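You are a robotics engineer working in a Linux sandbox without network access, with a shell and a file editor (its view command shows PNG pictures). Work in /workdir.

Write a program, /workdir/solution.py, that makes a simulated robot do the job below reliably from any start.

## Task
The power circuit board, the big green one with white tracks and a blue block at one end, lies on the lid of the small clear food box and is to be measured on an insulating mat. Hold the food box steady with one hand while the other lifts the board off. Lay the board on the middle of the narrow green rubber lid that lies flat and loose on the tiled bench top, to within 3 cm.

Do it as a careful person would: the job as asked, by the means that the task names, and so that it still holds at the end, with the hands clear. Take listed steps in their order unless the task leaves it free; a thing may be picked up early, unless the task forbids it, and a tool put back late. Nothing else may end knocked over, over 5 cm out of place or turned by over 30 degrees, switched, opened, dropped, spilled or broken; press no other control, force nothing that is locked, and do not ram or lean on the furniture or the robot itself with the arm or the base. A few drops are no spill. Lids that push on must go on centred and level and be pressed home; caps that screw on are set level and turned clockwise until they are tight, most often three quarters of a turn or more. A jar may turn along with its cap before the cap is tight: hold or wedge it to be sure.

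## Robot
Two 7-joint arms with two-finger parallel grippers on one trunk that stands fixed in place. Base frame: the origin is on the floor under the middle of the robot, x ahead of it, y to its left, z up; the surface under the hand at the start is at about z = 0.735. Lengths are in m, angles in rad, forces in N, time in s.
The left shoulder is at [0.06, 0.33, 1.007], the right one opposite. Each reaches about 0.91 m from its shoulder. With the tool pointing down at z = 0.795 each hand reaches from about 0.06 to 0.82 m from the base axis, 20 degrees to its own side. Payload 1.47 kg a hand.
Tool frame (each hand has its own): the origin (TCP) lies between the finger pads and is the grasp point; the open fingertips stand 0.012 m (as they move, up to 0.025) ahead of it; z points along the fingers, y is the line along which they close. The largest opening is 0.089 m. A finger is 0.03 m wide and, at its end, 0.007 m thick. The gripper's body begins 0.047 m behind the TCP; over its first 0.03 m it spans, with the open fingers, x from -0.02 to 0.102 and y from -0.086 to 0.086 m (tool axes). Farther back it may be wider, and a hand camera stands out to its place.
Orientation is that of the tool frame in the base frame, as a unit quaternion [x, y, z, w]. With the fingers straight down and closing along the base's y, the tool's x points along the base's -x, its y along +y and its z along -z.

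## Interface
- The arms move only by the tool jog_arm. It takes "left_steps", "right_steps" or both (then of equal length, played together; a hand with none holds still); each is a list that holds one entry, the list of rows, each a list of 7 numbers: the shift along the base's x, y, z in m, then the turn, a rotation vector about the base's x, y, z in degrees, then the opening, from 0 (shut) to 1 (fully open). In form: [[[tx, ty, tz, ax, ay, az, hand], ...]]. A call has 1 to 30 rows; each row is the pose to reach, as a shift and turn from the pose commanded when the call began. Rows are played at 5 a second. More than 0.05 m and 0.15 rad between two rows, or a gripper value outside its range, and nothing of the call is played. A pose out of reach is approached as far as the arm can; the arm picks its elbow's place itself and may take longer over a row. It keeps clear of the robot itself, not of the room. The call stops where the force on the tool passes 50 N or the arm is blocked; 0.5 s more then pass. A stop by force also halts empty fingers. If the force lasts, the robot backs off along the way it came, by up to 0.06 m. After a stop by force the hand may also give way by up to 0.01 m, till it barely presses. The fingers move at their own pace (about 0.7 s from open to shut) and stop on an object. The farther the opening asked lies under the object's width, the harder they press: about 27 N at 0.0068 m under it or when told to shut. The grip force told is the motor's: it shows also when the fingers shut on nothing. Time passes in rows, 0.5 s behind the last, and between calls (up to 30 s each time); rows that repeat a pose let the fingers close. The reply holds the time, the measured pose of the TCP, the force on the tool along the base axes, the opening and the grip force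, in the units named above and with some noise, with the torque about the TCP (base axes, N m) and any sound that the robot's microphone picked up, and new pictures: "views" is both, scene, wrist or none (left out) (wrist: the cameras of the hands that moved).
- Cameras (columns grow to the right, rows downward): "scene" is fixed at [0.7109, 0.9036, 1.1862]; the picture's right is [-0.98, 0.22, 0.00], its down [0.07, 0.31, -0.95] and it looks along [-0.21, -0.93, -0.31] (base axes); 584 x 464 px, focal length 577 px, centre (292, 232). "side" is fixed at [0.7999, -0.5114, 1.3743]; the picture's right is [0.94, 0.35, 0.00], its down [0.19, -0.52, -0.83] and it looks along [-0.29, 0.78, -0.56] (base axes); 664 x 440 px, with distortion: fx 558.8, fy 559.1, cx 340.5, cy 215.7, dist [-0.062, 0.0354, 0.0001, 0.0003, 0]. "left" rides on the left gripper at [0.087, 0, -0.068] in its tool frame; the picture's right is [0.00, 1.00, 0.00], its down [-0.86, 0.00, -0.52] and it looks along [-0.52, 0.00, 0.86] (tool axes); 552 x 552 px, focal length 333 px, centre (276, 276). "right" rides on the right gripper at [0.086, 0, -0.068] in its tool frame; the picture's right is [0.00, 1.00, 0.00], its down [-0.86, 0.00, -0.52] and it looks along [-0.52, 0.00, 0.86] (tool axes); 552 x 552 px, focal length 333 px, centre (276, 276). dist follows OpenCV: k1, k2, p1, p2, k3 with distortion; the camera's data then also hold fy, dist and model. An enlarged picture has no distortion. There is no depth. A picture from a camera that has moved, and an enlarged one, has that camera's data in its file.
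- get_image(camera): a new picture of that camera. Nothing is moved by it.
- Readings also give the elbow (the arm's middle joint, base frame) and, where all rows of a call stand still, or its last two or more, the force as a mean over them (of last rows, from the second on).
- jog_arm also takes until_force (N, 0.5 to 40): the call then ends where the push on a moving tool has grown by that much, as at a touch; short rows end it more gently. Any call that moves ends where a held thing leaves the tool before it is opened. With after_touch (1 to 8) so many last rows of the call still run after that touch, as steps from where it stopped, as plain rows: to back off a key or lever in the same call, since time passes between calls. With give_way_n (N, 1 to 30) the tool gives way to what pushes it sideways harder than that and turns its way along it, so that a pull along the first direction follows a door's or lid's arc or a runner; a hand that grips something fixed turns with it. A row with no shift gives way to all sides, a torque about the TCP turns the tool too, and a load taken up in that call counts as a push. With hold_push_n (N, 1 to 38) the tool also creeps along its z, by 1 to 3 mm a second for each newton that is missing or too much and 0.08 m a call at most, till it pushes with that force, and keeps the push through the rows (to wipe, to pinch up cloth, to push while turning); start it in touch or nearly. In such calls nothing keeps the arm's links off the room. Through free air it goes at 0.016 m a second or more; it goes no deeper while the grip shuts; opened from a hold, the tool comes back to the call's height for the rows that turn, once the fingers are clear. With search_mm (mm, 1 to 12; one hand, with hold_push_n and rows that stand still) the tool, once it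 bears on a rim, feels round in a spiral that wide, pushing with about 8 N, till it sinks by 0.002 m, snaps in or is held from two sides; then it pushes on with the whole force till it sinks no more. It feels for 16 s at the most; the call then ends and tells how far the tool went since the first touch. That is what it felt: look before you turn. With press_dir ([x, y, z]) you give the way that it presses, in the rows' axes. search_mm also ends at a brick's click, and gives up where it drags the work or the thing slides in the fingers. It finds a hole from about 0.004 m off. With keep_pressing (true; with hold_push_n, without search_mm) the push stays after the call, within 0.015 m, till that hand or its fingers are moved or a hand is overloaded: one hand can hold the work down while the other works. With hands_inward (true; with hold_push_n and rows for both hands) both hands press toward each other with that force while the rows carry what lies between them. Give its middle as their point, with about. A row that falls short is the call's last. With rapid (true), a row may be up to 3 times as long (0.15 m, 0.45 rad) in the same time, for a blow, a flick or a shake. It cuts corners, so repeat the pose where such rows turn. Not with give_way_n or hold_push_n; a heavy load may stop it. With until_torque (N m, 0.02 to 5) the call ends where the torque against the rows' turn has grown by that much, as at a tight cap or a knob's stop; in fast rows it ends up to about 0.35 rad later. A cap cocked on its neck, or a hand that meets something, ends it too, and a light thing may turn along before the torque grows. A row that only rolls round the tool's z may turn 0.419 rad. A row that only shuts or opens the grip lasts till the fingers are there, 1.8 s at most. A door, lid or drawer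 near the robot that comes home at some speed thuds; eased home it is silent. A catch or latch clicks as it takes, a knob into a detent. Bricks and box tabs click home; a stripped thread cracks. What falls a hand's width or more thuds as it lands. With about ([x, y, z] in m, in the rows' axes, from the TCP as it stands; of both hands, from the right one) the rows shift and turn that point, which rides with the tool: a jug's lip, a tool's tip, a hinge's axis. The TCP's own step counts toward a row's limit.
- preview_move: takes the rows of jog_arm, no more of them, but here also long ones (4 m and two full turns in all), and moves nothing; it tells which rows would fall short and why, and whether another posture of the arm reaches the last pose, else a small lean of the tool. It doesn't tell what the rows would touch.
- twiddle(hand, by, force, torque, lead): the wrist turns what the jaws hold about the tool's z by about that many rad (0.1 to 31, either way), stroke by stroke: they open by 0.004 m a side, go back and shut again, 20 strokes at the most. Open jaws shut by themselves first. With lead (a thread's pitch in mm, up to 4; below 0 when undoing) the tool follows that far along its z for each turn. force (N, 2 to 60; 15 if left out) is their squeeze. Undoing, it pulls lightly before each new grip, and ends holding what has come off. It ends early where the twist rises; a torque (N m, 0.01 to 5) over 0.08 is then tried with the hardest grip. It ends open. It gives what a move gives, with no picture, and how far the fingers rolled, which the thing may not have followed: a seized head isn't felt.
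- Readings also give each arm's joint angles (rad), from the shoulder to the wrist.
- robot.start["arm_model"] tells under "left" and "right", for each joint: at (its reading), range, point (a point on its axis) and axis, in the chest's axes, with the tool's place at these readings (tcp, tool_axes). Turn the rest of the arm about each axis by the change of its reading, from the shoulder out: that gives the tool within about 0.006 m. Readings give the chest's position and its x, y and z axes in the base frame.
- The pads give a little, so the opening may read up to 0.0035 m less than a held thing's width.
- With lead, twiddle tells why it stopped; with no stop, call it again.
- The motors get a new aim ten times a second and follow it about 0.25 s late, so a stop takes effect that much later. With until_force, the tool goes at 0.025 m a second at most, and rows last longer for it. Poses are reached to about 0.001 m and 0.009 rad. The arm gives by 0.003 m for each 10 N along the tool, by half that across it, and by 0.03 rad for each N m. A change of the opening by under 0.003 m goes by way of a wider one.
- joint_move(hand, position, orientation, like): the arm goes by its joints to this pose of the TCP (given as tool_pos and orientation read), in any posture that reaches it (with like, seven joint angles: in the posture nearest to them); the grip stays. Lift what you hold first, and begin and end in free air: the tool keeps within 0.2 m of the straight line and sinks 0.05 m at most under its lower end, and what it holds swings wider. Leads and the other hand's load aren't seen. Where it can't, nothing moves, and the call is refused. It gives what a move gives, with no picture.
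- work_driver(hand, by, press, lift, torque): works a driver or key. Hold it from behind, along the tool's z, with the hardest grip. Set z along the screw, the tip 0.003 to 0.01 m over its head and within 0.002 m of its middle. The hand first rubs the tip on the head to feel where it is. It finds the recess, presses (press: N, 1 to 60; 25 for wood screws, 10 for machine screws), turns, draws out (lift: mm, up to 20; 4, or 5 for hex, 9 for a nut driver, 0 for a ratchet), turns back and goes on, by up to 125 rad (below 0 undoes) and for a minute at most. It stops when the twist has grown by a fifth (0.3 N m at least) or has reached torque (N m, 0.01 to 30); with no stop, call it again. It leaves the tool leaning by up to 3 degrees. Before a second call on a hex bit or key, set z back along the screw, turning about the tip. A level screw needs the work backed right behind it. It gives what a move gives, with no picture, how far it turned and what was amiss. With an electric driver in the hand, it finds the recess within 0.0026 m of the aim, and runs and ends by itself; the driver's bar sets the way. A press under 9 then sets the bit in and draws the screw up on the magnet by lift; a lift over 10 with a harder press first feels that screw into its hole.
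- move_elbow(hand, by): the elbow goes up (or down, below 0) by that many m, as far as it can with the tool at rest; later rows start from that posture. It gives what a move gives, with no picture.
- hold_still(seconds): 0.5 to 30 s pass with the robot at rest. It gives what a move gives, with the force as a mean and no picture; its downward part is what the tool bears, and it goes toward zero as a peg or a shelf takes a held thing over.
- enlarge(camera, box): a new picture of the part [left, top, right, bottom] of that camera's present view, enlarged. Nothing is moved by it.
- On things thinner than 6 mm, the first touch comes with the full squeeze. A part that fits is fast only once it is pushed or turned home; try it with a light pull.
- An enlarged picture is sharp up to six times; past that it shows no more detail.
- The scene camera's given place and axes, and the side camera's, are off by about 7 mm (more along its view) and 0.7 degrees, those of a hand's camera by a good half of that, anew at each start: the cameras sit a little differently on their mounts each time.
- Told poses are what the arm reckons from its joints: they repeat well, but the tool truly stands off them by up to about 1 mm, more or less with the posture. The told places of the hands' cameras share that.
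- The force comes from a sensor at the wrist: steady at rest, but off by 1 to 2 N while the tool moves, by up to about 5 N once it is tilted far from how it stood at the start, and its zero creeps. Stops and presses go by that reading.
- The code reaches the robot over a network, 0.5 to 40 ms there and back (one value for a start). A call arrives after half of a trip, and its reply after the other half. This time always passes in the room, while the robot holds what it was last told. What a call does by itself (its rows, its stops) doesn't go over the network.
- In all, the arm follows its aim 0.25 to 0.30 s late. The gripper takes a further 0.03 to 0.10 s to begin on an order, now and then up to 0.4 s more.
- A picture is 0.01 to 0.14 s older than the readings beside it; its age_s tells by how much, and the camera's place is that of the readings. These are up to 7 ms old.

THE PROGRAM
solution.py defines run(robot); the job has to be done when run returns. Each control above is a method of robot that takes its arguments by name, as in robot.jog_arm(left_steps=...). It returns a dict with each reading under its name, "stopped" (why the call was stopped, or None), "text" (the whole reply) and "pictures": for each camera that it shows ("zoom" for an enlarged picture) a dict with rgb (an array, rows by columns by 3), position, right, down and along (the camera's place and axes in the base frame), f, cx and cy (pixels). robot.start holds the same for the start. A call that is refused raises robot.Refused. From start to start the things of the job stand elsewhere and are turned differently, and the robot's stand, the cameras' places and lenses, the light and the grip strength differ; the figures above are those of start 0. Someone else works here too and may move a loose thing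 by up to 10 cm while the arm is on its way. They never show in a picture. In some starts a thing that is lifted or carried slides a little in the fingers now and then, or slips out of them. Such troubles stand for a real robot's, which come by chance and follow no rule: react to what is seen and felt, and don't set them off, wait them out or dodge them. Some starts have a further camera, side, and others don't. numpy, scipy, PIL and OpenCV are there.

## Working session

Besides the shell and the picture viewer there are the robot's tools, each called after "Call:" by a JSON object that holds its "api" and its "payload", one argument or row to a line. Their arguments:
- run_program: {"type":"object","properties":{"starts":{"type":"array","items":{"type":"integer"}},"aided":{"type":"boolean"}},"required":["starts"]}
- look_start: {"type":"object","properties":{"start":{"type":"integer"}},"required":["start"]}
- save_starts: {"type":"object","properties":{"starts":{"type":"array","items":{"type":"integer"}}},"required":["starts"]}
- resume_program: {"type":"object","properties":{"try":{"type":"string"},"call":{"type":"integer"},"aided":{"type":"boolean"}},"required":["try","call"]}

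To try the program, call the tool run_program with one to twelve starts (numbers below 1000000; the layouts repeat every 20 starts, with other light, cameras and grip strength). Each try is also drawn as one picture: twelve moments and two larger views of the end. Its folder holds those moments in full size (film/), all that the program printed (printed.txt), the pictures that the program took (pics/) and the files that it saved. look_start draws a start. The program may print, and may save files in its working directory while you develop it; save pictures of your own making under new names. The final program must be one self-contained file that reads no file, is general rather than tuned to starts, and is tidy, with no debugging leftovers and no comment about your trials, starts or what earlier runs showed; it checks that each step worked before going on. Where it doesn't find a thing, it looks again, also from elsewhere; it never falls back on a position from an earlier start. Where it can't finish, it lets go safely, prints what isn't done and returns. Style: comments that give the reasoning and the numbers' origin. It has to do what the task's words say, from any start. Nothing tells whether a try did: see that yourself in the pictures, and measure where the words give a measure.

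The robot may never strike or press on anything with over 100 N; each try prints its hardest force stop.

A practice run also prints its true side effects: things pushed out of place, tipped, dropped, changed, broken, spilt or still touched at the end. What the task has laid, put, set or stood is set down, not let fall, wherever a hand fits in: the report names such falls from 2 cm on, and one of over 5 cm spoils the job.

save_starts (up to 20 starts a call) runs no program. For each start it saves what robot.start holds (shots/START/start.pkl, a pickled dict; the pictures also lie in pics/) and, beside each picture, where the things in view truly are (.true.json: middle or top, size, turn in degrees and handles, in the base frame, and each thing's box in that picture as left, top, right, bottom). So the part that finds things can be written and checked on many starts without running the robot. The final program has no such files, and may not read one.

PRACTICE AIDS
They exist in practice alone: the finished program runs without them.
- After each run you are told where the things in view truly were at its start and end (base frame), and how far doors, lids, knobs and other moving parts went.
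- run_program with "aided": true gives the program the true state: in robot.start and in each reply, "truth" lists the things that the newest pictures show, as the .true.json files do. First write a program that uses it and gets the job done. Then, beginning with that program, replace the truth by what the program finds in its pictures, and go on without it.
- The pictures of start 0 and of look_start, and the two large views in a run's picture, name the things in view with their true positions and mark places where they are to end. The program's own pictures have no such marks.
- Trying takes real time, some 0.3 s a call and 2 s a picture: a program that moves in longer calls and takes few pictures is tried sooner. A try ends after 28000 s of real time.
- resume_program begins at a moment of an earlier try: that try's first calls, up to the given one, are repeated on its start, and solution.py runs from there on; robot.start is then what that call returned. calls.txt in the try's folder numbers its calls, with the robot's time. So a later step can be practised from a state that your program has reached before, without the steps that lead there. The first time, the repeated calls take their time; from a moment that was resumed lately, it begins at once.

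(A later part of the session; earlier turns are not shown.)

Call:
{"api": "run_program", "payload": {
  "starts": [5,6,7,8,9,10,11,12],
  "aided": true
}}

```text
start 5: the program ran to its end; ended at 76 s after 72 calls; force stops 0; side effects: none; picture: runs/011_start5/film.png
truly, at the start (base frame, m): small food box middle [0.855, 0.056, 0.797], turned -112.0 degrees; power circuit board middle [0.844, 0.061, 0.829], turned -77.0 degrees; spare green lid middle [0.511, 0.233, 0.737], turned -145.0 degrees; soldering gun plug middle [0.568, -0.074, 0.773], turned -99.0 degrees; power strip switch middle [0.6, -0.08, 0.765], turned to 12.0 degrees (shut -12.0, open 12.0); soldering gun cord middle [0.629, -0.071, 0.758]; key scrap board middle [0.675, 0.505, 0.746], turned -80.0 degrees; power strip middle [0.647, -0.087, 0.748], turned -99.0 degrees; black clip lead middle [0.719, 0.143, 0.752]; red clip lead middle [0.717, 0.128, 0.75]; yellow scrap board middle [0.698, 0.528, 0.758], turned -58.0 degrees
truly, at the end (base frame, m): small food box middle [0.855, 0.055, 0.797], turned -112.0 degrees; power circuit board middle [0.512, 0.234, 0.751], turned -55.0 degrees; spare green lid middle [0.511, 0.233, 0.737], turned -145.0 degrees; soldering gun plug middle [0.568, -0.074, 0.773], turned -99.0 degrees; power strip switch middle [0.6, -0.08, 0.765], turned to 12.0 degrees (shut -12.0, open 12.0); soldering gun cord middle [0.629, -0.071, 0.758]; power strip middle [0.647, -0.087, 0.748], turned -99.0 degrees; red multimeter probe middle [0.72, 0.066, 0.739], turned 70.0 degrees; red clip lead middle [0.717, 0.128, 0.75]; black clip lead middle [0.719, 0.143, 0.752]; red clip jaw middle [0.769, 0.113, 0.787], turned to -0.0 degrees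 (shut 0.0, open 28.0); crocodile clip middle [0.77, 0.112, 0.782], turned -40.0 degrees; crocodile clip middle [0.785, 0.128, 0.782], turned 10.0 degrees; black clip jaw middle [0.784, 0.128, 0.787], turned to -0.0 degrees (shut 0.0, open 28.0); red multimeter lead middle [0.809, 0.133, 0.774]; black analogue probe middle [0.803, -0.021, 0.784], turned 122.0 degrees
truly, parts that move: power strip switch turns from -12 (shut) to 12 (open) degrees: 12 at the start, 12 to 12 on the way, 12 at the end; black clip jaw turns from 0 (shut) to 28 (open) degrees: -0 at the start, -0 to -0 on the way, -0 at the end; red clip jaw turns from 0 (shut) to 28 (open) degrees: -0 at the start, -0 to -0 on the way, -0 at the end; front stand clip turns from 0 (shut) to 28 (open) degrees: -0 at the start, -0 to -0 on the way, -0 at the end; soldering gun trigger slides from 0 (shut) to 4 (open) mm: -0 at the start, -0 to -0 on the way, -0 at the end; combination pliers handle turns from 0 (shut) to 32 (open) degrees: -0 at the start, -0 to -0 on the way, -0 at the end
Done: the board lies on the middle of the rubber lid.

start 6: the program ran to its end; ended at 73 s after 71 calls; force stops 0; side effects: none; picture: runs/011_start6/film.png
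truly, at the start (base frame, m): small food box middle [0.855, 0.056, 0.797], turned -112.0 degrees; power circuit board middle [0.844, 0.061, 0.829], turned -77.0 degrees; spare green lid middle [0.488, 0.116, 0.737], turned 172.0 degrees; soldering gun plug middle [0.568, -0.075, 0.773], turned -99.0 degrees; power strip switch middle [0.599, -0.08, 0.765], turned to 12.0 degrees (shut -12.0, open 12.0); soldering gun cord middle [0.629, -0.071, 0.758]; power strip middle [0.647, -0.087, 0.748], turned -99.0 degrees; steel cap middle [0.741, -0.227, 0.743], turned -90.0 degrees; steel wire middle [0.797, -0.15, 0.782], turned -90.0 degrees; red analogue probe middle [0.781, -0.116, 0.784], turned -161.0 degrees; thermostat middle [0.79, -0.236, 0.79], turned -55.0 degrees
truly, at the end (base frame, m): small food box middle [0.854, 0.057, 0.797], turned -112.0 degrees; power circuit board middle [0.488, 0.116, 0.751], turned -96.0 degrees; spare green lid middle [0.488, 0.116, 0.737], turned 172.0 degrees; soldering gun plug middle [0.568, -0.075, 0.773], turned -99.0 degrees; power strip switch middle [0.599, -0.08, 0.765], turned to 12.0 degrees (shut -12.0, open 12.0); soldering gun cord middle [0.629, -0.071, 0.758]; power strip middle [0.647, -0.087, 0.748], turned -99.0 degrees; red multimeter probe middle [0.72, 0.065, 0.739], turned 70.0 degrees; red clip lead middle [0.717, 0.128, 0.75]; black clip lead middle [0.719, 0.142, 0.752]; green carrier bag middle [0.658, 0.587, 0.762]
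truly, parts that move: power strip switch turns from -12 (shut) to 12 (open) degrees: 12 at the start, 12 to 12 on the way, 12 at the end; black clip jaw turns from 0 (shut) to 28 (open) degrees: -0 at the start, -0 to -0 on the way, -0 at the end; red clip jaw turns from 0 (shut) to 28 (open) degrees: -0 at the start, -0 to -0 on the way, -0 at the end; soldering gun trigger slides from 0 (shut) to 4 (open) mm: -0 at the start, -0 to -0 on the way, -0 at the end; combination pliers handle turns from 0 (shut) to 32 (open) degrees: -0 at the start, -0 to -0 on the way, -0 at the end
Done: the board lies on the middle of the rubber lid.

start 7: the program ran to its end; ended at 84 s after 84 calls; force stops 0; side effects: none; picture: runs/011_start7/film.png
truly, at the start (base frame, m): small food box middle [0.805, 0.056, 0.797], turned -112.0 degrees; power circuit board middle [0.794, 0.061, 0.829], turned -77.0 degrees; spare green lid middle [0.383, 0.268, 0.737], turned 126.0 degrees; soldering gun plug middle [0.518, -0.075, 0.773], turned -99.0 degrees; power strip switch middle [0.549, -0.08, 0.765], turned to 12.0 degrees (shut -12.0, open 12.0); soldering gun cord middle [0.579, -0.071, 0.758]; power strip middle [0.597, -0.087, 0.748], turned -99.0 degrees; black clip lead middle [0.669, 0.142, 0.752]; red clip lead middle [0.667, 0.128, 0.75]
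truly, at the end (base frame, m): small food box middle [0.806, 0.056, 0.797], turned -113.0 degrees; power circuit board middle [0.384, 0.269, 0.751], turned 36.0 degrees; spare green lid middle [0.383, 0.268, 0.737], turned 126.0 degrees; soldering gun plug middle [0.518, -0.075, 0.773], turned -99.0 degrees; power strip switch middle [0.549, -0.08, 0.765], turned to 12.0 degrees (shut -12.0, open 12.0); soldering gun cord middle [0.579, -0.071, 0.758]; power strip middle [0.597, -0.087, 0.748], turned -99.0 degrees; red clip lead middle [0.667, 0.128, 0.75]; black clip lead middle [0.669, 0.142, 0.752]; red multimeter probe middle [0.67, 0.065, 0.739], turned 70.0 degrees; crocodile clip middle [0.72, 0.112, 0.782], turned -40.0 degrees; red clip jaw middle [0.719, 0.113, 0.787], turned to -0.0 degrees (shut 0.0, open 28.0); crocodile clip middle [0.735, 0.128, 0.782], turned 10.0 degrees; black clip jaw middle [0.734, 0.128, 0.787], turned to -0.0 degrees (shut 0.0, open 28.0); red multimeter lead middle [0.759, 0.133, 0.774]; black multimeter probe middle [0.779, 0.178, 0.784], turned 1.0 degrees
truly, parts that move: power strip switch turns from -12 (shut) to 12 (open) degrees: 12 at the start, 12 to 12 on the way, 12 at the end; black clip jaw turns from 0 (shut) to 28 (open) degrees: -0 at the start, -0 to -0 on the way, -0 at the end; red clip jaw turns from 0 (shut) to 28 (open) degrees: -0 at the start, -0 to -0 on the way, -0 at the end; soldering gun trigger slides from 0 (shut) to 4 (open) mm: -0 at the start, -0 to -0 on the way, -0 at the end; combination pliers handle turns from 0 (shut) to 32 (open) degrees: -0 at the start, -0 to -0 on the way, -0 at the end
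The board slipped out of the fingers; it is picked up again.
Done: the board lies on the middle of the rubber lid.

start 8: the program ran to its end; ended at 80 s after 74 calls; force stops 0; side effects: none; picture: runs/011_start8/film.png
truly, at the start (base frame, m): small food box middle [0.805, 0.056, 0.797], turned -112.0 degrees; power circuit board middle [0.794, 0.061, 0.829], turned -77.0 degrees; spare green lid middle [0.32, 0.17, 0.737], turned -45.0 degrees; soldering gun plug middle [0.518, -0.075, 0.773], turned -99.0 degrees; power strip switch middle [0.549, -0.08, 0.765], turned to 12.0 degrees (shut -12.0, open 12.0); soldering gun cord middle [0.579, -0.071, 0.758]; power strip middle [0.597, -0.087, 0.748], turned -99.0 degrees; black clip lead middle [0.669, 0.142, 0.752]; red clip lead middle [0.667, 0.128, 0.75]
truly, at the end (base frame, m): small food box middle [0.805, 0.056, 0.797], turned -113.0 degrees; power circuit board middle [0.318, 0.168, 0.751], turned 46.0 degrees; spare green lid middle [0.32, 0.17, 0.737], turned -45.0 degrees; soldering gun plug middle [0.518, -0.075, 0.773], turned -99.0 degrees; power strip switch middle [0.549, -0.08, 0.765], turned to 12.0 degrees (shut -12.0, open 12.0); soldering gun cord middle [0.579, -0.071, 0.758]; power strip middle [0.597, -0.087, 0.748], turned -99.0 degrees; red multimeter probe middle [0.67, 0.065, 0.739], turned 70.0 degrees; red clip lead middle [0.667, 0.128, 0.75]; black clip lead middle [0.669, 0.142, 0.752]; crocodile clip middle [0.72, 0.112, 0.782], turned -40.0 degrees; red clip jaw middle [0.719, 0.113, 0.787], turned to -0.0 degrees (shut 0.0, open 28.0); green carrier bag middle [0.608, 0.587, 0.762]; key scrap board middle [0.625, 0.505, 0.746], turned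 -80.0 degrees; yellow scrap board middle [0.648, 0.528, 0.758], turned -58.0 degrees; crocodile clip middle [0.735, 0.128, 0.782], turned 10.0 degrees
truly, parts that move: power strip switch turns from -12 (shut) to 12 (open) degrees: 12 at the start, 12 to 12 on the way, 12 at the end; black clip jaw turns from 0 (shut) to 28 (open) degrees: -0 at the start, -0 to -0 on the way, -0 at the end; red clip jaw turns from 0 (shut) to 28 (open) degrees: -0 at the start, -0 to -0 on the way, -0 at the end; front stand clip turns from 0 (shut) to 28 (open) degrees: -0 at the start, -0 to -0 on the way, -0 at the end; soldering gun trigger slides from 0 (shut) to 4 (open) mm: -0 at the start, -0 to -0 on the way, -0 at the end; combination pliers handle turns from 0 (shut) to 32 (open) degrees: -0 at the start, -0 to -0 on the way, -0 at the end
Done: the board lies on the middle of the rubber lid.

start 9: the program ran to its end; ended at 72 s after 71 calls; force stops 0; side effects: none; picture: runs/011_start9/film.png
truly, at the start (base frame, m): small food box middle [0.855, 0.056, 0.797], turned -112.0 degrees; power circuit board middle [0.844, 0.061, 0.829], turned -77.0 degrees; spare green lid middle [0.434, 0.089, 0.737], turned 49.0 degrees; soldering gun plug middle [0.568, -0.074, 0.773], turned -99.0 degrees; power strip switch middle [0.6, -0.08, 0.765], turned to 12.0 degrees (shut -12.0, open 12.0); soldering gun cord middle [0.629, -0.071, 0.758]; power strip middle [0.647, -0.087, 0.748], turned -99.0 degrees; steel cap middle [0.741, -0.227, 0.743], turned -90.0 degrees; red multimeter probe middle [0.72, 0.066, 0.739], turned 70.0 degrees; red analogue probe middle [0.781, -0.116, 0.784], turned -161.0 degrees; steel wire middle [0.797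, -0.15, 0.782], turned -90.0 degrees; thermostat middle [0.79, -0.236, 0.79], turned -55.0 degrees; black analogue probe middle [0.803, -0.021, 0.784], turned 122.0 degrees; paper scrap middle [0.816, -0.031, 0.78], its own corners [[0.781, -0.018, 0.78], [0.794, -0.061, 0.78], [0.852, -0.044, 0.78], [0.839, -0.001, 0.78]], 100% lying open; fan plug middle [0.772, -0.305, 0.769], turned -100.0 degrees; red clip lead middle [0.717, 0.128, 0.75]
truly, at the end (base frame, m): small food box middle [0.856, 0.053, 0.797], turned -112.0 degrees; power circuit board middle [0.434, 0.09, 0.751], turned -40.0 degrees; spare green lid middle [0.434, 0.089, 0.737], turned 49.0 degrees; soldering gun plug middle [0.568, -0.074, 0.773], turned -99.0 degrees; power strip switch middle [0.6, -0.08, 0.765], turned to 12.0 degrees (shut -12.0, open 12.0); soldering gun cord middle [0.629, -0.071, 0.758]; green carrier bag middle [0.658, 0.587, 0.762]; power strip middle [0.647, -0.087, 0.748], turned -99.0 degrees
truly, parts that move: power strip switch turns from -12 (shut) to 12 (open) degrees: 12 at the start, 12 to 12 on the way, 12 at the end; black clip jaw turns from 0 (shut) to 28 (open) degrees: -0 at the start, -0 to -0 on the way, -0 at the end; red clip jaw turns from 0 (shut) to 28 (open) degrees: -0 at the start, -0 to -0 on the way, -0 at the end; soldering gun trigger slides from 0 (shut) to 4 (open) mm: -0 at the start, -0 to -0 on the way, -0 at the end; combination pliers handle turns from 0 (shut) to 32 (open) degrees: -0 at the start, -0 to -0 on the way, -0 at the end
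Done: the board lies on the middle of the rubber lid.

start 10: the program ran to its end; ended at 79 s after 72 calls; force stops 0; side effects: none; picture: runs/011_start10/film.png
truly, at the start (base frame, m): small food box middle [0.805, 0.056, 0.797], turned -112.0 degrees; power circuit board middle [0.794, 0.061, 0.829], turned -77.0 degrees; spare green lid middle [0.37, 0.287, 0.737], turned 152.0 degrees; soldering gun plug middle [0.518, -0.075, 0.773], turned -99.0 degrees; power strip switch middle [0.549, -0.08, 0.765], turned to 12.0 degrees (shut -12.0, open 12.0); soldering gun cord middle [0.579, -0.071, 0.758]; power strip middle [0.597, -0.087, 0.748], turned -99.0 degrees
truly, at the end (base frame, m): small food box middle [0.806, 0.055, 0.797], turned -112.0 degrees; power circuit board middle [0.37, 0.287, 0.751], turned 61.0 degrees; spare green lid middle [0.37, 0.287, 0.737], turned 152.0 degrees; soldering gun plug middle [0.518, -0.075, 0.773], turned -99.0 degrees; power strip switch middle [0.549, -0.08, 0.765], turned to 12.0 degrees (shut -12.0, open 12.0); red clip lead middle [0.667, 0.128, 0.75]; black clip lead middle [0.669, 0.142, 0.752]; soldering gun cord middle [0.579, -0.071, 0.758]; red multimeter probe middle [0.67, 0.065, 0.739], turned 70.0 degrees; power strip middle [0.597, -0.087, 0.748], turned -99.0 degrees; crocodile clip middle [0.72, 0.112, 0.782], turned -40.0 degrees; red clip jaw middle [0.719, 0.113, 0.787], turned to -0.0 degrees (shut 0.0, open 28.0); crocodile clip middle [0.735, 0.128, 0.782], turned 10.0 degrees; black clip jaw middle [0.734, 0.128, 0.787], turned to -0.0 degrees (shut 0.0, open 28.0); black multimeter lead middle [0.753, 0.206, 0.776]; red multimeter lead middle [0.759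, 0.133, 0.774]
truly, parts that move: power strip switch turns from -12 (shut) to 12 (open) degrees: 12 at the start, 12 to 12 on the way, 12 at the end; black clip jaw turns from 0 (shut) to 28 (open) degrees: -0 at the start, -0 to -0 on the way, -0 at the end; red clip jaw turns from 0 (shut) to 28 (open) degrees: -0 at the start, -0 to -0 on the way, -0 at the end; front stand clip turns from 0 (shut) to 28 (open) degrees: -0 at the start, -0 to -0 on the way, -0 at the end; soldering gun trigger slides from 0 (shut) to 4 (open) mm: -0 at the start, -0 to -0 on the way, -0 at the end; combination pliers handle turns from 0 (shut) to 32 (open) degrees: -0 at the start, -0 to -0 on the way, -0 at the end; long nose pliers handle turns from 0 (shut) to 32 (open) degrees: 0 at the start, 0 to 0 on the way, 0 at the end
Done: the board lies on the middle of the rubber lid.

start 11: the program ran to its end; ended at 75 s after 74 calls; force stops 0; side effects: none; picture: runs/011_start11/film.png
truly, at the start (base frame, m): small food box middle [0.855, 0.006, 0.797], turned -112.0 degrees; power circuit board middle [0.844, 0.011, 0.829], turned -77.0 degrees; spare green lid middle [0.409, 0.041, 0.737], turned -48.0 degrees; soldering gun plug middle [0.568, -0.125, 0.773], turned -99.0 degrees; power strip switch middle [0.599, -0.13, 0.765], turned to 12.0 degrees (shut -12.0, open 12.0); soldering gun cord middle [0.629, -0.121, 0.758]; power strip middle [0.647, -0.137, 0.748], turned -99.0 degrees; red multimeter probe middle [0.72, 0.015, 0.739], turned 70.0 degrees; steel cap middle [0.741, -0.277, 0.743], turned -90.0 degrees; red analogue probe middle [0.781, -0.166, 0.784], turned -161.0 degrees; steel wire middle [0.797, -0.2, 0.782],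 turned -90.0 degrees; thermostat middle [0.79, -0.286, 0.79], turned -55.0 degrees
truly, at the end (base frame, m): small food box middle [0.854, 0.005, 0.797], turned -112.0 degrees; power circuit board middle [0.406, 0.042, 0.751], turned 43.0 degrees; spare green lid middle [0.409, 0.041, 0.737], turned -48.0 degrees; soldering gun plug middle [0.568, -0.125, 0.773], turned -99.0 degrees; power strip switch middle [0.599, -0.13, 0.765], turned to 12.0 degrees (shut -12.0, open 12.0); soldering gun cord middle [0.629, -0.121, 0.758]; power strip middle [0.647, -0.137, 0.748], turned -99.0 degrees; red multimeter probe middle [0.72, 0.015, 0.739], turned 70.0 degrees; steel cap middle [0.741, -0.277, 0.743], turned -90.0 degrees; red analogue probe middle [0.781, -0.166, 0.784], turned -161.0 degrees; steel wire middle [0.797, -0.2, 0.782], turned -90.0 degrees; red clip lead middle [0.717, 0.078, 0.75]; black clip lead middle [0.719, 0.092, 0.752]; black analogue probe middle [0.803, -0.072, 0.784], turned 122.0 degrees; thermostat middle [0.79, -0.286, 0.79], turned -55.0 degrees; paper scrap middle [0.816, -0.081, 0.78], its own corners [[0.781, -0.068, 0.78], [0.794, -0.111, 0.78], [0.852, -0.094, 0.78], [0.839, -0.051, 0.78]], 100% lying open
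truly, parts that move: power strip switch turns from -12 (shut) to 12 (open) degrees: 12 at the start, 12 to 12 on the way, 12 at the end; black clip jaw turns from 0 (shut) to 28 (open) degrees: -0 at the start, -0 to -0 on the way, -0 at the end; red clip jaw turns from 0 (shut) to 28 (open) degrees: -0 at the start, -0 to -0 on the way, -0 at the end; front stand clip turns from 0 (shut) to 28 (open) degrees: -0 at the start, -0 to -0 on the way, -0 at the end; soldering gun trigger slides from 0 (shut) to 4 (open) mm: -0 at the start, -0 to -0 on the way, -0 at the end; combination pliers handle turns from 0 (shut) to 32 (open) degrees: -0 at the start, -0 to -0 on the way, -0 at the end
Done: the board lies on the middle of the rubber lid.

start 12: the program ran to its end; ended at 76 s after 73 calls; force stops 0; side effects: none; picture: runs/011_start12/film.png
truly, at the start (base frame, m): small food box middle [0.855, 0.006, 0.797], turned -112.0 degrees; power circuit board middle [0.844, 0.011, 0.829], turned -77.0 degrees; spare green lid middle [0.503, 0.18, 0.737], turned 104.0 degrees; soldering gun plug middle [0.568, -0.124, 0.773], turned -99.0 degrees; power strip switch middle [0.6, -0.13, 0.765], turned to 12.0 degrees (shut -12.0, open 12.0); key scrap board middle [0.675, 0.455, 0.746], turned -80.0 degrees; soldering gun cord middle [0.629, -0.121, 0.758]; yellow scrap board middle [0.698, 0.478, 0.758], turned -58.0 degrees; green carrier bag middle [0.658, 0.537, 0.762]; power strip middle [0.647, -0.137, 0.748], turned -99.0 degrees; black clip lead middle [0.719, 0.093, 0.752]; red clip lead middle [0.717, 0.078, 0.75]; long nose pliers handle middle [0.815, 0.29, 0.785], turned to 0.0 degrees (shut 0.0, open 32.0); long nose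 pliers middle [0.829, 0.269, 0.785], turned -98.0 degrees
truly, at the end (base frame, m): small food box middle [0.856, 0.005, 0.797], turned -112.0 degrees; power circuit board middle [0.504, 0.18, 0.751], turned 15.0 degrees; spare green lid middle [0.503, 0.18, 0.737], turned 104.0 degrees; soldering gun plug middle [0.568, -0.124, 0.773], turned -99.0 degrees; power strip switch middle [0.6, -0.13, 0.765], turned to 12.0 degrees (shut -12.0, open 12.0); soldering gun cord middle [0.629, -0.121, 0.758]; power strip middle [0.647, -0.137, 0.748], turned -99.0 degrees; red clip lead middle [0.717, 0.078, 0.75]; red multimeter probe middle [0.72, 0.016, 0.739], turned 70.0 degrees; black clip lead middle [0.719, 0.093, 0.752]; crocodile clip middle [0.77, 0.062, 0.782], turned -40.0 degrees; red clip jaw middle [0.769, 0.063, 0.787], turned to -0.0 degrees (shut 0.0, open 28.0); crocodile clip middle [0.785, 0.078, 0.782], turned 10.0 degrees; black clip jaw middle [0.784, 0.078, 0.787], turned to -0.0 degrees (shut 0.0, open 28.0); red multimeter lead middle [0.809, 0.083, 0.774]; black multimeter probe middle [0.829, 0.129, 0.784], turned 1.0 degrees
truly, parts that move: power strip switch turns from -12 (shut) to 12 (open) degrees: 12 at the start, 12 to 12 on the way, 12 at the end; long nose pliers handle turns from 0 (shut) to 32 (open) degrees: 0 at the start, 0 to 0 on the way, 0 at the end; black clip jaw turns from 0 (shut) to 28 (open) degrees: -0 at the start, -0 to -0 on the way, -0 at the end; red clip jaw turns from 0 (shut) to 28 (open) degrees: -0 at the start, -0 to -0 on the way, -0 at the end; front stand clip turns from 0 (shut) to 28 (open) degrees: -0 at the start, -0 to -0 on the way, -0 at the end; soldering gun trigger slides from 0 (shut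) to 4 (open) mm: -0 at the start, -0 to -0 on the way, -0 at the end; combination pliers handle turns from 0 (shut) to 32 (open) degrees: -0 at the start, -0 to -0 on the way, -0 at the end
Done: the board lies on the middle of the rubber lid.
```

```bash
cd /workdir; cat > sm.sh <<'E'
# compact digest of a run's logs
for d in $(ls -d runs/$1_start* | sort -V); do echo "== $d"; python3 - "$d" <<'P'
import sys,re
out=[]
for l in open(sys.argv[1]+'/log.txt'):
    w=l.split()
    if len(w)<2: continue
    if w[1]=='carry':
        try:
            if float(w[-1])>1.5: out.append('SLID %s %s'%(w[0],' '.join(w[7:])))
        except: out.append('carry-unseen '+w[0])
    elif w[1]=='mount': out.append('m%s/%s e%s'%(w[3],re.search(r'\] (\S+)',l).group(1)[:3],','.join(l.split('err ')[1].split()[:3]) if 'err' in l else ''))
    elif w[1]=='mat':
        if w[2]=='None': out.append('matNone')
        elif 'err' in l:
            e=[float(x) for x in l.split('err ')[1].split()[:2]]
            if max(map(abs,e))>6: out.append('materr%s'%e)
    elif w[1]=='held': out.append('held '+' '.join(w[2:5]))
    elif w[1]=='touch': out.append('touch '+w[2][0]+' '+w[-1].strip(']'))
    elif w[1]=='grip': out.append('grip %s %s'%(w[2],w[4]))
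    elif w[1]=='laying': out.append('lay '+' '.join(w[2:]))
    elif w[1]=='check': out.append('chk '+' '.join(w[-2:]))
    elif w[1]=='down':
        if w[2]!='True': out.append('NOTOUCH')
    elif w[1]=='board':
        if out and any('DROP' in o for o in out): out.append(' '.join(w[1:7]))
    elif w[1]=='at':
        if w[3]!='None': out.append('AT-STOP '+l[-30:].strip())
    elif w[1] in('gripped','box'): pass
    elif w[0]=='preview': out.append('pv')
    else: out.append(l.strip()[:150])
print(' | '.join(out))
P
done
E
sh sm.sh 011
```

```text
== runs/011_start5
m4/1.1 e0.4,-0.2,2.7 | m4/1.1 e-0.2,-0.7,2.5 | touch T -2.9 | held 0.019 0.0223 6.9 | grip right 59.96 | lay 34.32 34.32 0 | chk 1.518 -0.2507
== runs/011_start6
m4/1.0 e-0.3,-1.1,1.0 | m4/0.6 e0.6,0.4,2.7 | touch T  | held 0.019 0.0223 7.9 | grip right 59.9 | lay -6.545 -6.545 0 | chk 1.511 1.518
== runs/011_start7
m4/1.0 e1.2,-3.2,1.6 | m4/0.9 e-1.5,-1.7,2.4 | touch T -1.4 | held 0.019 0.0216 7.6 | grip right 60.09 | stopped jog_arm stopped in row 4 (right hand): the held thing left the tool; the commanded pose is now the measured one | 50.7 DROPPED (0.793 0.061 0.871 y12 t0.1) err -0.1 -1.7 33.8 y-1.8 | board (0.792 0.062 0.840 y13 t0.7) | grip right 60.45 | lay 126.8 126.8 0 | SLID 75.7 [ 0.9 1.6 -4.1] 3.985 | chk 1.398 0.4751
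== runs/011_start8
m4/1.2 e-0.9,-2.5,0.6 | m4/0.9 e-3.0,-0.4,2.6 | touch T -2.9 | held 0.015 0.018 7.4 | grip right 60.22 | lay 135.9 135.9 0 | SLID 71.1 [-0.3 -0.1 -2.5] 2.791 | chk 3.175 0.3738
== runs/011_start9
m4/1.5 e1.1,-1.0,-1.8 | m4/1.1 e-1.3,-1.5,2.1 | touch T -3.4 | held 0.019 0.0232 7.9 | grip right 60.01 | SLID 52.8 [ 0. -0.7 -1.7] 2.362 | SLID 54.8 [ 0. 0.3 -2.7] 3.174 | lay 49.97 49.97 0 | chk 1.337 0.1914
== runs/011_start10
m4/0.6 e0.1,-2.1,3.0 | m4/0.4 e-2.3,-0.1,2.3 | touch T -2.1 | held 0.015 0.0183 7 | grip right 59.97 | lay 152.7 152.7 0 | chk 0.9524 -0.3586
== runs/011_start11
m4/1.2 e-1.6,-0.4,1.2 | m4/0.8 e0.9,0.4,1.8 | touch T -3.2 | held 0.019 0.0229 8.1 | grip right 60.12 | lay 134 134 0 | SLID 66.1 [-0.4 -1.2 -3.8] 4.238 | SLID 67.3 [ 0.2 -0.1 -4.3] 4.256 | chk 2.437 0.7369
== runs/011_start12
m4/0.6 e0.6,-0.4,1.5 | m4/0.8 e-1.6,0.1,2.2 | touch T -2.5 | held 0.019 0.0216 5.7 | grip right 60.22 | lay 103.9 103.9 0 | matNone | chk 1.369 -0.2077
```

Call:
{"api": "run_program", "payload": {
  "starts": [13,14,15,16,17,18,19],
  "aided": true
}}

```text
start 13: the program ran to its end; ended at 72 s after 71 calls; force stops 0; side effects: none; picture: runs/012_start13/film.png
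truly, at the start (base frame, m): small food box middle [0.805, 0.056, 0.797], turned -112.0 degrees; power circuit board middle [0.794, 0.061, 0.829], turned -77.0 degrees; spare green lid middle [0.4, 0.137, 0.737], turned -90.0 degrees; soldering gun plug middle [0.518, -0.075, 0.773], turned -99.0 degrees; power strip switch middle [0.549, -0.08, 0.765], turned to 12.0 degrees (shut -12.0, open 12.0); soldering gun cord middle [0.579, -0.071, 0.758]; power strip middle [0.597, -0.087, 0.748], turned -99.0 degrees; steel cap middle [0.691, -0.227, 0.743], turned -90.0 degrees; thermostat middle [0.74, -0.236, 0.79], turned -55.0 degrees; steel wire middle [0.747, -0.15, 0.782], turned -90.0 degrees; red analogue probe middle [0.731, -0.116, 0.784], turned -161.0 degrees; fan plug middle [0.722, -0.305, 0.769], turned -100.0 degrees; red multimeter probe middle [0.67, 0.065, 0.739], turned 70.0 degrees; socket block middle [0.722, -0.305, 0.747], turned -100.0 degrees; black analogue probe middle [0.753, -0.022, 0.784], turned 122.0 degrees; screw middle [0.795, -0.145, 0.797], turned -118.0 degrees
truly, at the end (base frame, m): small food box middle [0.806, 0.055, 0.797], turned -112.0 degrees; power circuit board middle [0.399, 0.136, 0.751], turned 1.0 degrees; spare green lid middle [0.4, 0.137, 0.737], turned -90.0 degrees; soldering gun plug middle [0.518, -0.075, 0.773], turned -99.0 degrees; power strip switch middle [0.549, -0.08, 0.765], turned to 12.0 degrees (shut -12.0, open 12.0); soldering gun cord middle [0.579, -0.071, 0.758]; power strip middle [0.597, -0.087, 0.748], turned -99.0 degrees; red multimeter probe middle [0.67, 0.065, 0.739], turned 70.0 degrees; green carrier bag middle [0.608, 0.587, 0.762]; key scrap board middle [0.625, 0.505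, 0.746], turned -80.0 degrees; yellow scrap board middle [0.648, 0.528, 0.758], turned -58.0 degrees; red clip lead middle [0.667, 0.128, 0.75]; black clip lead middle [0.669, 0.142, 0.752]
truly, parts that move: power strip switch turns from -12 (shut) to 12 (open) degrees: 12 at the start, 12 to 12 on the way, 12 at the end; black clip jaw turns from 0 (shut) to 28 (open) degrees: -0 at the start, -0 to -0 on the way, -0 at the end; red clip jaw turns from 0 (shut) to 28 (open) degrees: -0 at the start, -0 to -0 on the way, -0 at the end; front stand clip turns from 0 (shut) to 28 (open) degrees: -0 at the start, -0 to -0 on the way, -0 at the end; soldering gun trigger slides from 0 (shut) to 4 (open) mm: -0 at the start, -0 to -0 on the way, -0 at the end; combination pliers handle turns from 0 (shut) to 32 (open) degrees: -0 at the start, -0 to -0 on the way, -0 at the end
Done: the board lies on the middle of the rubber lid.

start 14: the program ran to its end; ended at 74 s after 72 calls; force stops 0; side effects: none; picture: runs/012_start14/film.png
truly, at the start (base frame, m): small food box middle [0.805, 0.056, 0.797], turned -112.0 degrees; power circuit board middle [0.794, 0.061, 0.829], turned -77.0 degrees; spare green lid middle [0.46, 0.276, 0.737], turned -71.0 degrees; soldering gun plug middle [0.518, -0.075, 0.773], turned -99.0 degrees; power strip switch middle [0.549, -0.08, 0.765], turned to 12.0 degrees (shut -12.0, open 12.0); black clip lead middle [0.669, 0.142, 0.752]; long nose pliers middle [0.779, 0.319, 0.785], turned -98.0 degrees; red clip lead middle [0.667, 0.128, 0.75]; long nose pliers handle middle [0.765, 0.34, 0.785], turned to 0.0 degrees (shut 0.0, open 32.0); black multimeter lead middle [0.753, 0.206, 0.776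]; red clip jaw middle [0.719, 0.113, 0.787], turned to -0.0 degrees (shut 0.0, open 28.0); crocodile clip middle [0.72, 0.112, 0.782], turned -40.0 degrees; solder spool middle [0.786, 0.276, 0.79], turned -70.0 degrees; soldering gun cord middle [0.579, -0.071, 0.758]; black clip jaw middle [0.734, 0.128, 0.787], turned to -0.0 degrees (shut 0.0, open 28.0); black multimeter probe middle [0.779, 0.178, 0.784], turned 1.0 degrees
truly, at the end (base frame, m): small food box middle [0.805, 0.055, 0.797], turned -113.0 degrees; power circuit board middle [0.457, 0.276, 0.751], turned 18.0 degrees; spare green lid middle [0.46, 0.276, 0.737], turned -71.0 degrees; soldering gun plug middle [0.518, -0.075, 0.773], turned -99.0 degrees; power strip switch middle [0.549, -0.08, 0.765], turned to 12.0 degrees (shut -12.0, open 12.0); soldering gun cord middle [0.579, -0.071, 0.758]; red clip lead middle [0.667, 0.128, 0.75]; black clip lead middle [0.669, 0.142, 0.752]; red multimeter probe middle [0.67, 0.065, 0.739], turned 70.0 degrees; power strip middle [0.597, -0.087, 0.748], turned -99.0 degrees; crocodile clip middle [0.72, 0.112, 0.782], turned -40.0 degrees; red clip jaw middle [0.719, 0.113, 0.787], turned to -0.0 degrees (shut 0.0, open 28.0); crocodile clip middle [0.735, 0.128, 0.782], turned 10.0 degrees; black clip jaw middle [0.734, 0.128, 0.787], turned to -0.0 degrees (shut 0.0, open 28.0); red multimeter lead middle [0.759, 0.133, 0.774]; black multimeter lead middle [0.753, 0.206, 0.776]
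truly, parts that move: power strip switch turns from -12 (shut) to 12 (open) degrees: 12 at the start, 12 to 12 on the way, 12 at the end; long nose pliers handle turns from 0 (shut) to 32 (open) degrees: 0 at the start, 0 to 0 on the way, 0 at the end; red clip jaw turns from 0 (shut) to 28 (open) degrees: -0 at the start, -0 to -0 on the way, -0 at the end; black clip jaw turns from 0 (shut) to 28 (open) degrees: -0 at the start, -0 to -0 on the way, -0 at the end; cooker power key slides from 0 (shut) to 2 (open) mm: -0 at the start, -0 to -0 on the way, -0 at the end; front stand clip turns from 0 (shut) to 28 (open) degrees: -0 at the start, -0 to -0 on the way, -0 at the end; soldering gun trigger slides from 0 (shut) to 4 (open) mm: -0 at the start, -0 to -0 on the way, -0 at the end; combination pliers handle turns from 0 (shut) to 32 (open) degrees: -0 at the start, -0 to -0 on the way, -0 at the end
Done: the board lies on the middle of the rubber lid.

start 15: the program ran to its end; ended at 105 s after 103 calls; force stops 0; side effects: none; picture: runs/012_start15/film.png
truly, at the start (base frame, m): small food box middle [0.805, 0.056, 0.797], turned -112.0 degrees; power circuit board middle [0.794, 0.061, 0.829], turned -77.0 degrees; spare green lid middle [0.341, 0.084, 0.737], turned -30.0 degrees; soldering gun plug middle [0.518, -0.075, 0.773], turned -99.0 degrees; power strip switch middle [0.549, -0.08, 0.765], turned to 12.0 degrees (shut -12.0, open 12.0); soldering gun cord middle [0.579, -0.071, 0.758]; power strip middle [0.597, -0.087, 0.748], turned -99.0 degrees; black clip lead middle [0.669, 0.142, 0.752]; red clip lead middle [0.667, 0.128, 0.75]; red clip jaw middle [0.719, 0.113, 0.787], turned to -0.0 degrees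 (shut 0.0, open 28.0); crocodile clip middle [0.72, 0.112, 0.782], turned -40.0 degrees; steel cap middle [0.691, -0.227, 0.743], turned -90.0 degrees; black clip jaw middle [0.734, 0.128, 0.787], turned to -0.0 degrees (shut 0.0, open 28.0); crocodile clip middle [0.735, 0.128, 0.782], turned 10.0 degrees; thermostat middle [0.74, -0.236, 0.79], turned -55.0 degrees; steel wire middle [0.747, -0.15, 0.782], turned -90.0 degrees
truly, at the end (base frame, m): small food box middle [0.806, 0.056, 0.797], turned -113.0 degrees; power circuit board middle [0.341, 0.081, 0.751], turned -119.0 degrees; spare green lid middle [0.341, 0.084, 0.737], turned -30.0 degrees; soldering gun plug middle [0.518, -0.075, 0.773], turned -99.0 degrees; green carrier bag middle [0.608, 0.587, 0.762]; key scrap board middle [0.625, 0.505, 0.746], turned -80.0 degrees; yellow scrap board middle [0.648, 0.528, 0.758], turned -58.0 degrees; power strip switch middle [0.549, -0.08, 0.765], turned to 12.0 degrees (shut -12.0, open 12.0)
truly, parts that move: power strip switch turns from -12 (shut) to 12 (open) degrees: 12 at the start, 12 to 12 on the way, 12 at the end; red clip jaw turns from 0 (shut) to 28 (open) degrees: -0 at the start, -0 to -0 on the way, -0 at the end; black clip jaw turns from 0 (shut) to 28 (open) degrees: -0 at the start, -0 to -0 on the way, -0 at the end; soldering gun trigger slides from 0 (shut) to 4 (open) mm: -0 at the start, -0 to -0 on the way, -0 at the end; front stand clip turns from 0 (shut) to 28 (open) degrees: -0 at the start, -0 to -0 on the way, -0 at the end; combination pliers handle turns from 0 (shut) to 32 (open) degrees: -0 at the start, -0 to -0 on the way, -0 at the end; long nose pliers handle turns from 0 (shut) to 32 (open) degrees: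 0 at the start, 0 to 0 on the way, 0 at the end; clip bar turns from -30 (shut) to 30 (open) degrees: -0 at the start, -0 to -0 on the way, -0 at the end
Done: the board lies on the middle of the rubber lid.

start 16: the program ran to its end; ended at 96 s after 91 calls; force stops 0; side effects: none; picture: runs/012_start16/film.png
truly, at the start (base frame, m): small food box middle [0.805, 0.106, 0.797], turned -112.0 degrees; power circuit board middle [0.794, 0.111, 0.829], turned -77.0 degrees; spare green lid middle [0.398, 0.187, 0.737], turned -159.0 degrees; soldering gun plug middle [0.518, -0.025, 0.773], turned -99.0 degrees; power strip switch middle [0.55, -0.03, 0.765], turned to 12.0 degrees (shut -12.0, open 12.0); soldering gun cord middle [0.579, -0.021, 0.758]; power strip middle [0.597, -0.037, 0.748], turned -99.0 degrees; black clip lead middle [0.669, 0.192, 0.752]; red clip lead middle [0.667, 0.178, 0.75]; red clip jaw middle [0.719, 0.163, 0.787], turned to -0.0 degrees (shut 0.0, open 28.0); crocodile clip middle [0.72, 0.162, 0.782], turned -40.0 degrees; black clip jaw middle [0.734, 0.178, 0.787], turned to -0.0 degrees (shut 0.0, open 28.0); crocodile clip middle [0.735, 0.178, 0.782], turned 10.0 degrees; black multimeter lead middle [0.753, 0.256, 0.776]; long nose pliers middle [0.779, 0.369, 0.785], turned -98.0 degrees; key scrap board middle [0.625, 0.555, 0.746], turned -80.0 degrees
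truly, at the end (base frame, m): small food box middle [0.805, 0.108, 0.797], turned -113.0 degrees; power circuit board middle [0.397, 0.185, 0.751], turned -69.0 degrees; spare green lid middle [0.398, 0.187, 0.737], turned -159.0 degrees; soldering gun plug middle [0.518, -0.025, 0.773], turned -99.0 degrees; power strip switch middle [0.55, -0.03, 0.765], turned to 12.0 degrees (shut -12.0, open 12.0); soldering gun cord middle [0.579, -0.021, 0.758]; power strip middle [0.597, -0.037, 0.748], turned -99.0 degrees; red multimeter probe middle [0.67, 0.115, 0.739], turned 70.0 degrees; red clip lead middle [0.667, 0.178, 0.75]; black clip lead middle [0.669, 0.192, 0.752]; key scrap board middle [0.625, 0.555, 0.746], turned -80.0 degrees; green carrier bag middle [0.608, 0.637, 0.762]; yellow scrap board middle [0.648, 0.578, 0.758], turned -58.0 degrees; crocodile clip middle [0.72, 0.162, 0.782], turned -40.0 degrees; red clip jaw middle [0.719, 0.163, 0.787], turned to -0.0 degrees (shut 0.0, open 28.0)
truly, parts that move: power strip switch turns from -12 (shut) to 12 (open) degrees: 12 at the start, 12 to 12 on the way, 12 at the end; red clip jaw turns from 0 (shut) to 28 (open) degrees: -0 at the start, -0 to -0 on the way, -0 at the end; black clip jaw turns from 0 (shut) to 28 (open) degrees: -0 at the start, -0 to -0 on the way, -0 at the end; long nose pliers handle turns from 0 (shut) to 32 (open) degrees: 0 at the start, 0 to 0 on the way, 0 at the end; soldering gun trigger slides from 0 (shut) to 4 (open) mm: -0 at the start, -0 to -0 on the way, -0 at the end; front stand clip turns from 0 (shut) to 28 (open) degrees: -0 at the start, -0 to -0 on the way, -0 at the end; combination pliers handle turns from 0 (shut) to 32 (open) degrees: -0 at the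 start, -0 to -0 on the way, -0 at the end
Done: the board lies on the middle of the rubber lid.

start 17: the program ran to its end; ended at 77 s after 73 calls; force stops 0; side effects: none; picture: runs/012_start17/film.png
truly, at the start (base frame, m): small food box middle [0.805, 0.056, 0.797], turned -112.0 degrees; power circuit board middle [0.794, 0.061, 0.829], turned -77.0 degrees; spare green lid middle [0.471, 0.264, 0.737], turned 98.0 degrees; soldering gun plug middle [0.518, -0.074, 0.773], turned -99.0 degrees; power strip switch middle [0.55, -0.08, 0.765], turned to 12.0 degrees (shut -12.0, open 12.0); soldering gun cord middle [0.579, -0.071, 0.758]; power strip middle [0.597, -0.087, 0.748], turned -99.0 degrees; black clip lead middle [0.669, 0.143, 0.752]; red clip lead middle [0.667, 0.128, 0.75]; key scrap board middle [0.625, 0.505, 0.746], turned -80.0 degrees; long nose pliers middle [0.779, 0.319, 0.785], turned -98.0 degrees; red clip jaw middle [0.719, 0.113, 0.787], turned to -0.0 degrees (shut 0.0, open 28.0); crocodile clip middle [0.72, 0.112, 0.782], turned -40.0 degrees; long nose pliers handle middle [0.765, 0.34, 0.785], turned to 0.0 degrees (shut 0.0, open 32.0); black multimeter lead middle [0.753, 0.207, 0.776]; yellow scrap board middle [0.648, 0.528, 0.758], turned -58.0 degrees
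truly, at the end (base frame, m): small food box middle [0.806, 0.055, 0.797], turned -112.0 degrees; power circuit board middle [0.47, 0.264, 0.751], turned 9.0 degrees; spare green lid middle [0.471, 0.264, 0.737], turned 98.0 degrees; soldering gun plug middle [0.518, -0.074, 0.773], turned -99.0 degrees; power strip switch middle [0.55, -0.08, 0.765], turned to 12.0 degrees (shut -12.0, open 12.0); soldering gun cord middle [0.579, -0.071, 0.758]; red clip lead middle [0.667, 0.128, 0.75]; black clip lead middle [0.669, 0.143, 0.752]; red multimeter probe middle [0.67, 0.066, 0.739], turned 70.0 degrees; power strip middle [0.597, -0.087, 0.748], turned -99.0 degrees; crocodile clip middle [0.72, 0.112, 0.782], turned -40.0 degrees; red clip jaw middle [0.719, 0.113, 0.787], turned to -0.0 degrees (shut 0.0, open 28.0); crocodile clip middle [0.735, 0.128, 0.782], turned 10.0 degrees; black clip jaw middle [0.734, 0.128, 0.787], turned to -0.0 degrees (shut 0.0, open 28.0); red multimeter lead middle [0.759, 0.133, 0.774]; black multimeter lead middle [0.753, 0.207, 0.776]
truly, parts that move: power strip switch turns from -12 (shut) to 12 (open) degrees: 12 at the start, 12 to 12 on the way, 12 at the end; red clip jaw turns from 0 (shut) to 28 (open) degrees: -0 at the start, -0 to -0 on the way, -0 at the end; long nose pliers handle turns from 0 (shut) to 32 (open) degrees: 0 at the start, 0 to 0 on the way, 0 at the end; black clip jaw turns from 0 (shut) to 28 (open) degrees: -0 at the start, -0 to -0 on the way, -0 at the end; front stand clip turns from 0 (shut) to 28 (open) degrees: -0 at the start, -0 to -0 on the way, -0 at the end; soldering gun trigger slides from 0 (shut) to 4 (open) mm: -0 at the start, -0 to -0 on the way, -0 at the end; combination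 pliers handle turns from 0 (shut) to 32 (open) degrees: -0 at the start, -0 to -0 on the way, -0 at the end
Done: the board lies on the middle of the rubber lid.

start 18: the program ran to its end; ended at 71 s after 72 calls; force stops 0; side effects: none; picture: runs/012_start18/film.png
truly, at the start (base frame, m): small food box middle [0.805, 0.056, 0.797], turned -112.0 degrees; power circuit board middle [0.794, 0.061, 0.829], turned -77.0 degrees; spare green lid middle [0.296, 0.183, 0.737], turned -132.0 degrees; soldering gun plug middle [0.518, -0.075, 0.773], turned -99.0 degrees; power strip switch middle [0.549, -0.08, 0.765], turned to 12.0 degrees (shut -12.0, open 12.0); soldering gun cord middle [0.579, -0.071, 0.758]; power strip middle [0.597, -0.087, 0.748], turned -99.0 degrees; red analogue probe middle [0.731, -0.116, 0.784], turned -161.0 degrees; steel wire middle [0.747, -0.15, 0.782], turned -90.0 degrees; steel cap middle [0.691, -0.227, 0.743], turned -90.0 degrees; red multimeter probe middle [0.67, 0.065, 0.739], turned 70.0 degrees; thermostat middle [0.74, -0.236, 0.79], turned -55.0 degrees; black analogue probe middle [0.753, -0.022, 0.784], turned 122.0 degrees; paper scrap middle [0.766, -0.031, 0.78], its own corners [[0.731, -0.018, 0.78], [0.744, -0.061, 0.78], [0.802, -0.044, 0.78], [0.789, -0.001, 0.78]], 100% lying open; fan plug middle [0.722, -0.305, 0.769], turned -100.0 degrees; screw middle [0.802, -0.138, 0.799], turned 140.0 degrees
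truly, at the end (base frame, m): small food box middle [0.806, 0.055, 0.797], turned -112.0 degrees; power circuit board middle [0.297, 0.18, 0.751], turned -42.0 degrees; spare green lid middle [0.296, 0.183, 0.737], turned -132.0 degrees; soldering gun plug middle [0.518, -0.075, 0.773], turned -99.0 degrees; power strip switch middle [0.549, -0.08, 0.765], turned to 12.0 degrees (shut -12.0, open 12.0); soldering gun cord middle [0.579, -0.071, 0.758]; power strip middle [0.597, -0.087, 0.748], turned -99.0 degrees; red multimeter probe middle [0.67, 0.065, 0.739], turned 70.0 degrees; green carrier bag middle [0.608, 0.587, 0.762]; key scrap board middle [0.625, 0.505, 0.746], turned -80.0 degrees; yellow scrap board middle [0.648, 0.528, 0.758], turned -58.0 degrees; red clip lead middle [0.667, 0.128, 0.75]; black clip lead middle [0.669, 0.142, 0.752]
truly, parts that move: power strip switch turns from -12 (shut) to 12 (open) degrees: 12 at the start, 12 to 12 on the way, 12 at the end; red clip jaw turns from 0 (shut) to 28 (open) degrees: -0 at the start, -0 to -0 on the way, -0 at the end; black clip jaw turns from 0 (shut) to 28 (open) degrees: -0 at the start, -0 to -0 on the way, -0 at the end; front stand clip turns from 0 (shut) to 28 (open) degrees: -0 at the start, -0 to -0 on the way, -0 at the end; soldering gun trigger slides from 0 (shut) to 4 (open) mm: -0 at the start, -0 to -0 on the way, -0 at the end; combination pliers handle turns from 0 (shut) to 32 (open) degrees: -0 at the start, -0 to -0 on the way, -0 at the end
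Done: the board lies on the middle of the rubber lid.

start 19: the program ran to its end; ended at 89 s after 89 calls; force stops 0; side effects: none; picture: runs/012_start19/film.png
truly, at the start (base frame, m): small food box middle [0.805, 0.056, 0.797], turned -112.0 degrees; power circuit board middle [0.794, 0.061, 0.829], turned -77.0 degrees; spare green lid middle [0.34, 0.172, 0.737], turned -169.0 degrees; soldering gun plug middle [0.518, -0.075, 0.773], turned -99.0 degrees; power strip switch middle [0.549, -0.08, 0.765], turned to 12.0 degrees (shut -12.0, open 12.0); soldering gun cord middle [0.579, -0.071, 0.758]; power strip middle [0.597, -0.087, 0.748], turned -99.0 degrees; red multimeter probe middle [0.67, 0.065, 0.739], turned 70.0 degrees; red analogue probe middle [0.731, -0.116, 0.784], turned -161.0 degrees; steel wire middle [0.747, -0.15, 0.782], turned -90.0 degrees; steel cap middle [0.691, -0.227, 0.743], turned -90.0 degrees; black analogue probe middle [0.753, -0.022, 0.784], turned 122.0 degrees; black clip lead middle [0.669, 0.142, 0.752]; paper scrap middle [0.766, -0.031, 0.78], its own corners [[0.731, -0.018, 0.78], [0.744, -0.061, 0.78], [0.802, -0.044, 0.78], [0.789, -0.001, 0.78]], 100% lying open; thermostat middle [0.74, -0.236, 0.79], turned -55.0 degrees; red clip lead middle [0.667, 0.128, 0.75]
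truly, at the end (base frame, m): small food box middle [0.805, 0.054, 0.797], turned -112.0 degrees; power circuit board middle [0.339, 0.171, 0.751], turned -76.0 degrees; spare green lid middle [0.34, 0.172, 0.737], turned -168.0 degrees; soldering gun plug middle [0.518, -0.075, 0.773], turned -99.0 degrees; power strip switch middle [0.549, -0.08, 0.765], turned to 12.0 degrees (shut -12.0, open 12.0); soldering gun cord middle [0.579, -0.071, 0.758]; red clip lead middle [0.667, 0.128, 0.75]; black clip lead middle [0.669, 0.142, 0.752]; fan cord middle [0.622, -0.487, 0.742]; power strip middle [0.597, -0.087, 0.748], turned -99.0 degrees; red multimeter probe middle [0.67, 0.065, 0.739], turned 70.0 degrees
truly, parts that move: power strip switch turns from -12 (shut) to 12 (open) degrees: 12 at the start, 12 to 12 on the way, 12 at the end; red clip jaw turns from 0 (shut) to 28 (open) degrees: -0 at the start, -0 to -0 on the way, -0 at the end; black clip jaw turns from 0 (shut) to 28 (open) degrees: -0 at the start, -0 to -0 on the way, -0 at the end; front stand clip turns from 0 (shut) to 28 (open) degrees: -0 at the start, -0 to -0 on the way, -0 at the end; soldering gun trigger slides from 0 (shut) to 4 (open) mm: -0 at the start, -0 to -0 on the way, -0 at the end; combination pliers handle turns from 0 (shut) to 32 (open) degrees: -0 at the start, -0 to 0.6 on the way, 0.6 at the end; long nose pliers handle turns from 0 (shut) to 32 (open) degrees: 0 at the start, 0 to 0 on the way, 0 at the end
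The board slipped out of the fingers; it is picked up again.
Done: the board lies on the middle of the rubber lid.
```

```bash
cd /workdir; sh sm.sh 012
```

```text
== runs/012_start13
m4/0.7 e-0.3,-0.4,1.1 | m4/1.3 e-0.0,-0.8,1.6 | touch T -1.6 | held 0.019 0.0216 7.4 | grip right 60.12 | lay 90.03 90.03 0 | matNone | chk 3.373 0.2643
== runs/012_start14
m4/0.8 e-2.3,0.4,0.1 | m4/0.8 e-0.5,-0.2,1.7 | touch T -4.2 | held 0.019 0.0211 4.6 | grip right 60.12 | lay 109.1 109.1 0 | matNone | matNone | chk 2.991 -0.5199
== runs/012_start15
m4/0.8 e-0.7,-1.4,1.5 | m4/0.5 e0.1,0.4,3.4 | touch T -4.5 | held 0.019 0.0213 4.5 | touch T -4.6 | held 0.019 0.0201 4 | touch T -4.3 | held 0.019 0.0207 5.7 | grip right 59.78 | lay -29.68 -29.68 0 | chk 4.843 0.2949
== runs/012_start16
m4/0.4 e-1.1,-3.3,1.3 | m4/0.5 e-1.9,0.8,1.3 | touch T -1.7 | held 0.015 0.0168 3.4 | touch T -0.9 | held 0.015 0.0173 4.6 | grip right 60.17 | lay 21.22 21.22 0 | chk 4.795 0.1666
== runs/012_start17
m4/1.1 e-0.8,-1.9,2.5 | m4/1.1 e-2.8,1.9,2.8 | touch T -2.8 | held 0.015 0.0177 6.1 | grip right 60.06 | lay 99.64 99.64 0 | chk 1.401 0.3018
== runs/012_start18
m4/0.5 e0.3,-2.1,3.6 | m4/0.9 e-3.5,-0.5,2.1 | touch T -1.4 | held 0.015 0.0185 7.3 | grip right 60.25 | lay 48.18 48.18 0 | chk 6.035 -0.2494
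== runs/012_start19
m4/1.6 e0.9,-1.0,2.4 | m4/0.7 e-0.5,-1.2,1.4 | touch T -2.3 | held 0.019 0.0221 5.6 | grip right 60.15 | stopped jog_arm stopped in row 7 (right hand): the held thing left the tool; the commanded pose is now the measured one | 54.1 DROPPED (0.609 0.018 0.856 y12 t0.3) err -30.1 -42.5 84.8 y14.2 | board (0.634 0.059 0.772 y-3 t21.8) | grip left 38.19 | lay 13.24 13.24 0 | pv | pv | chk 1.857 2.047
```

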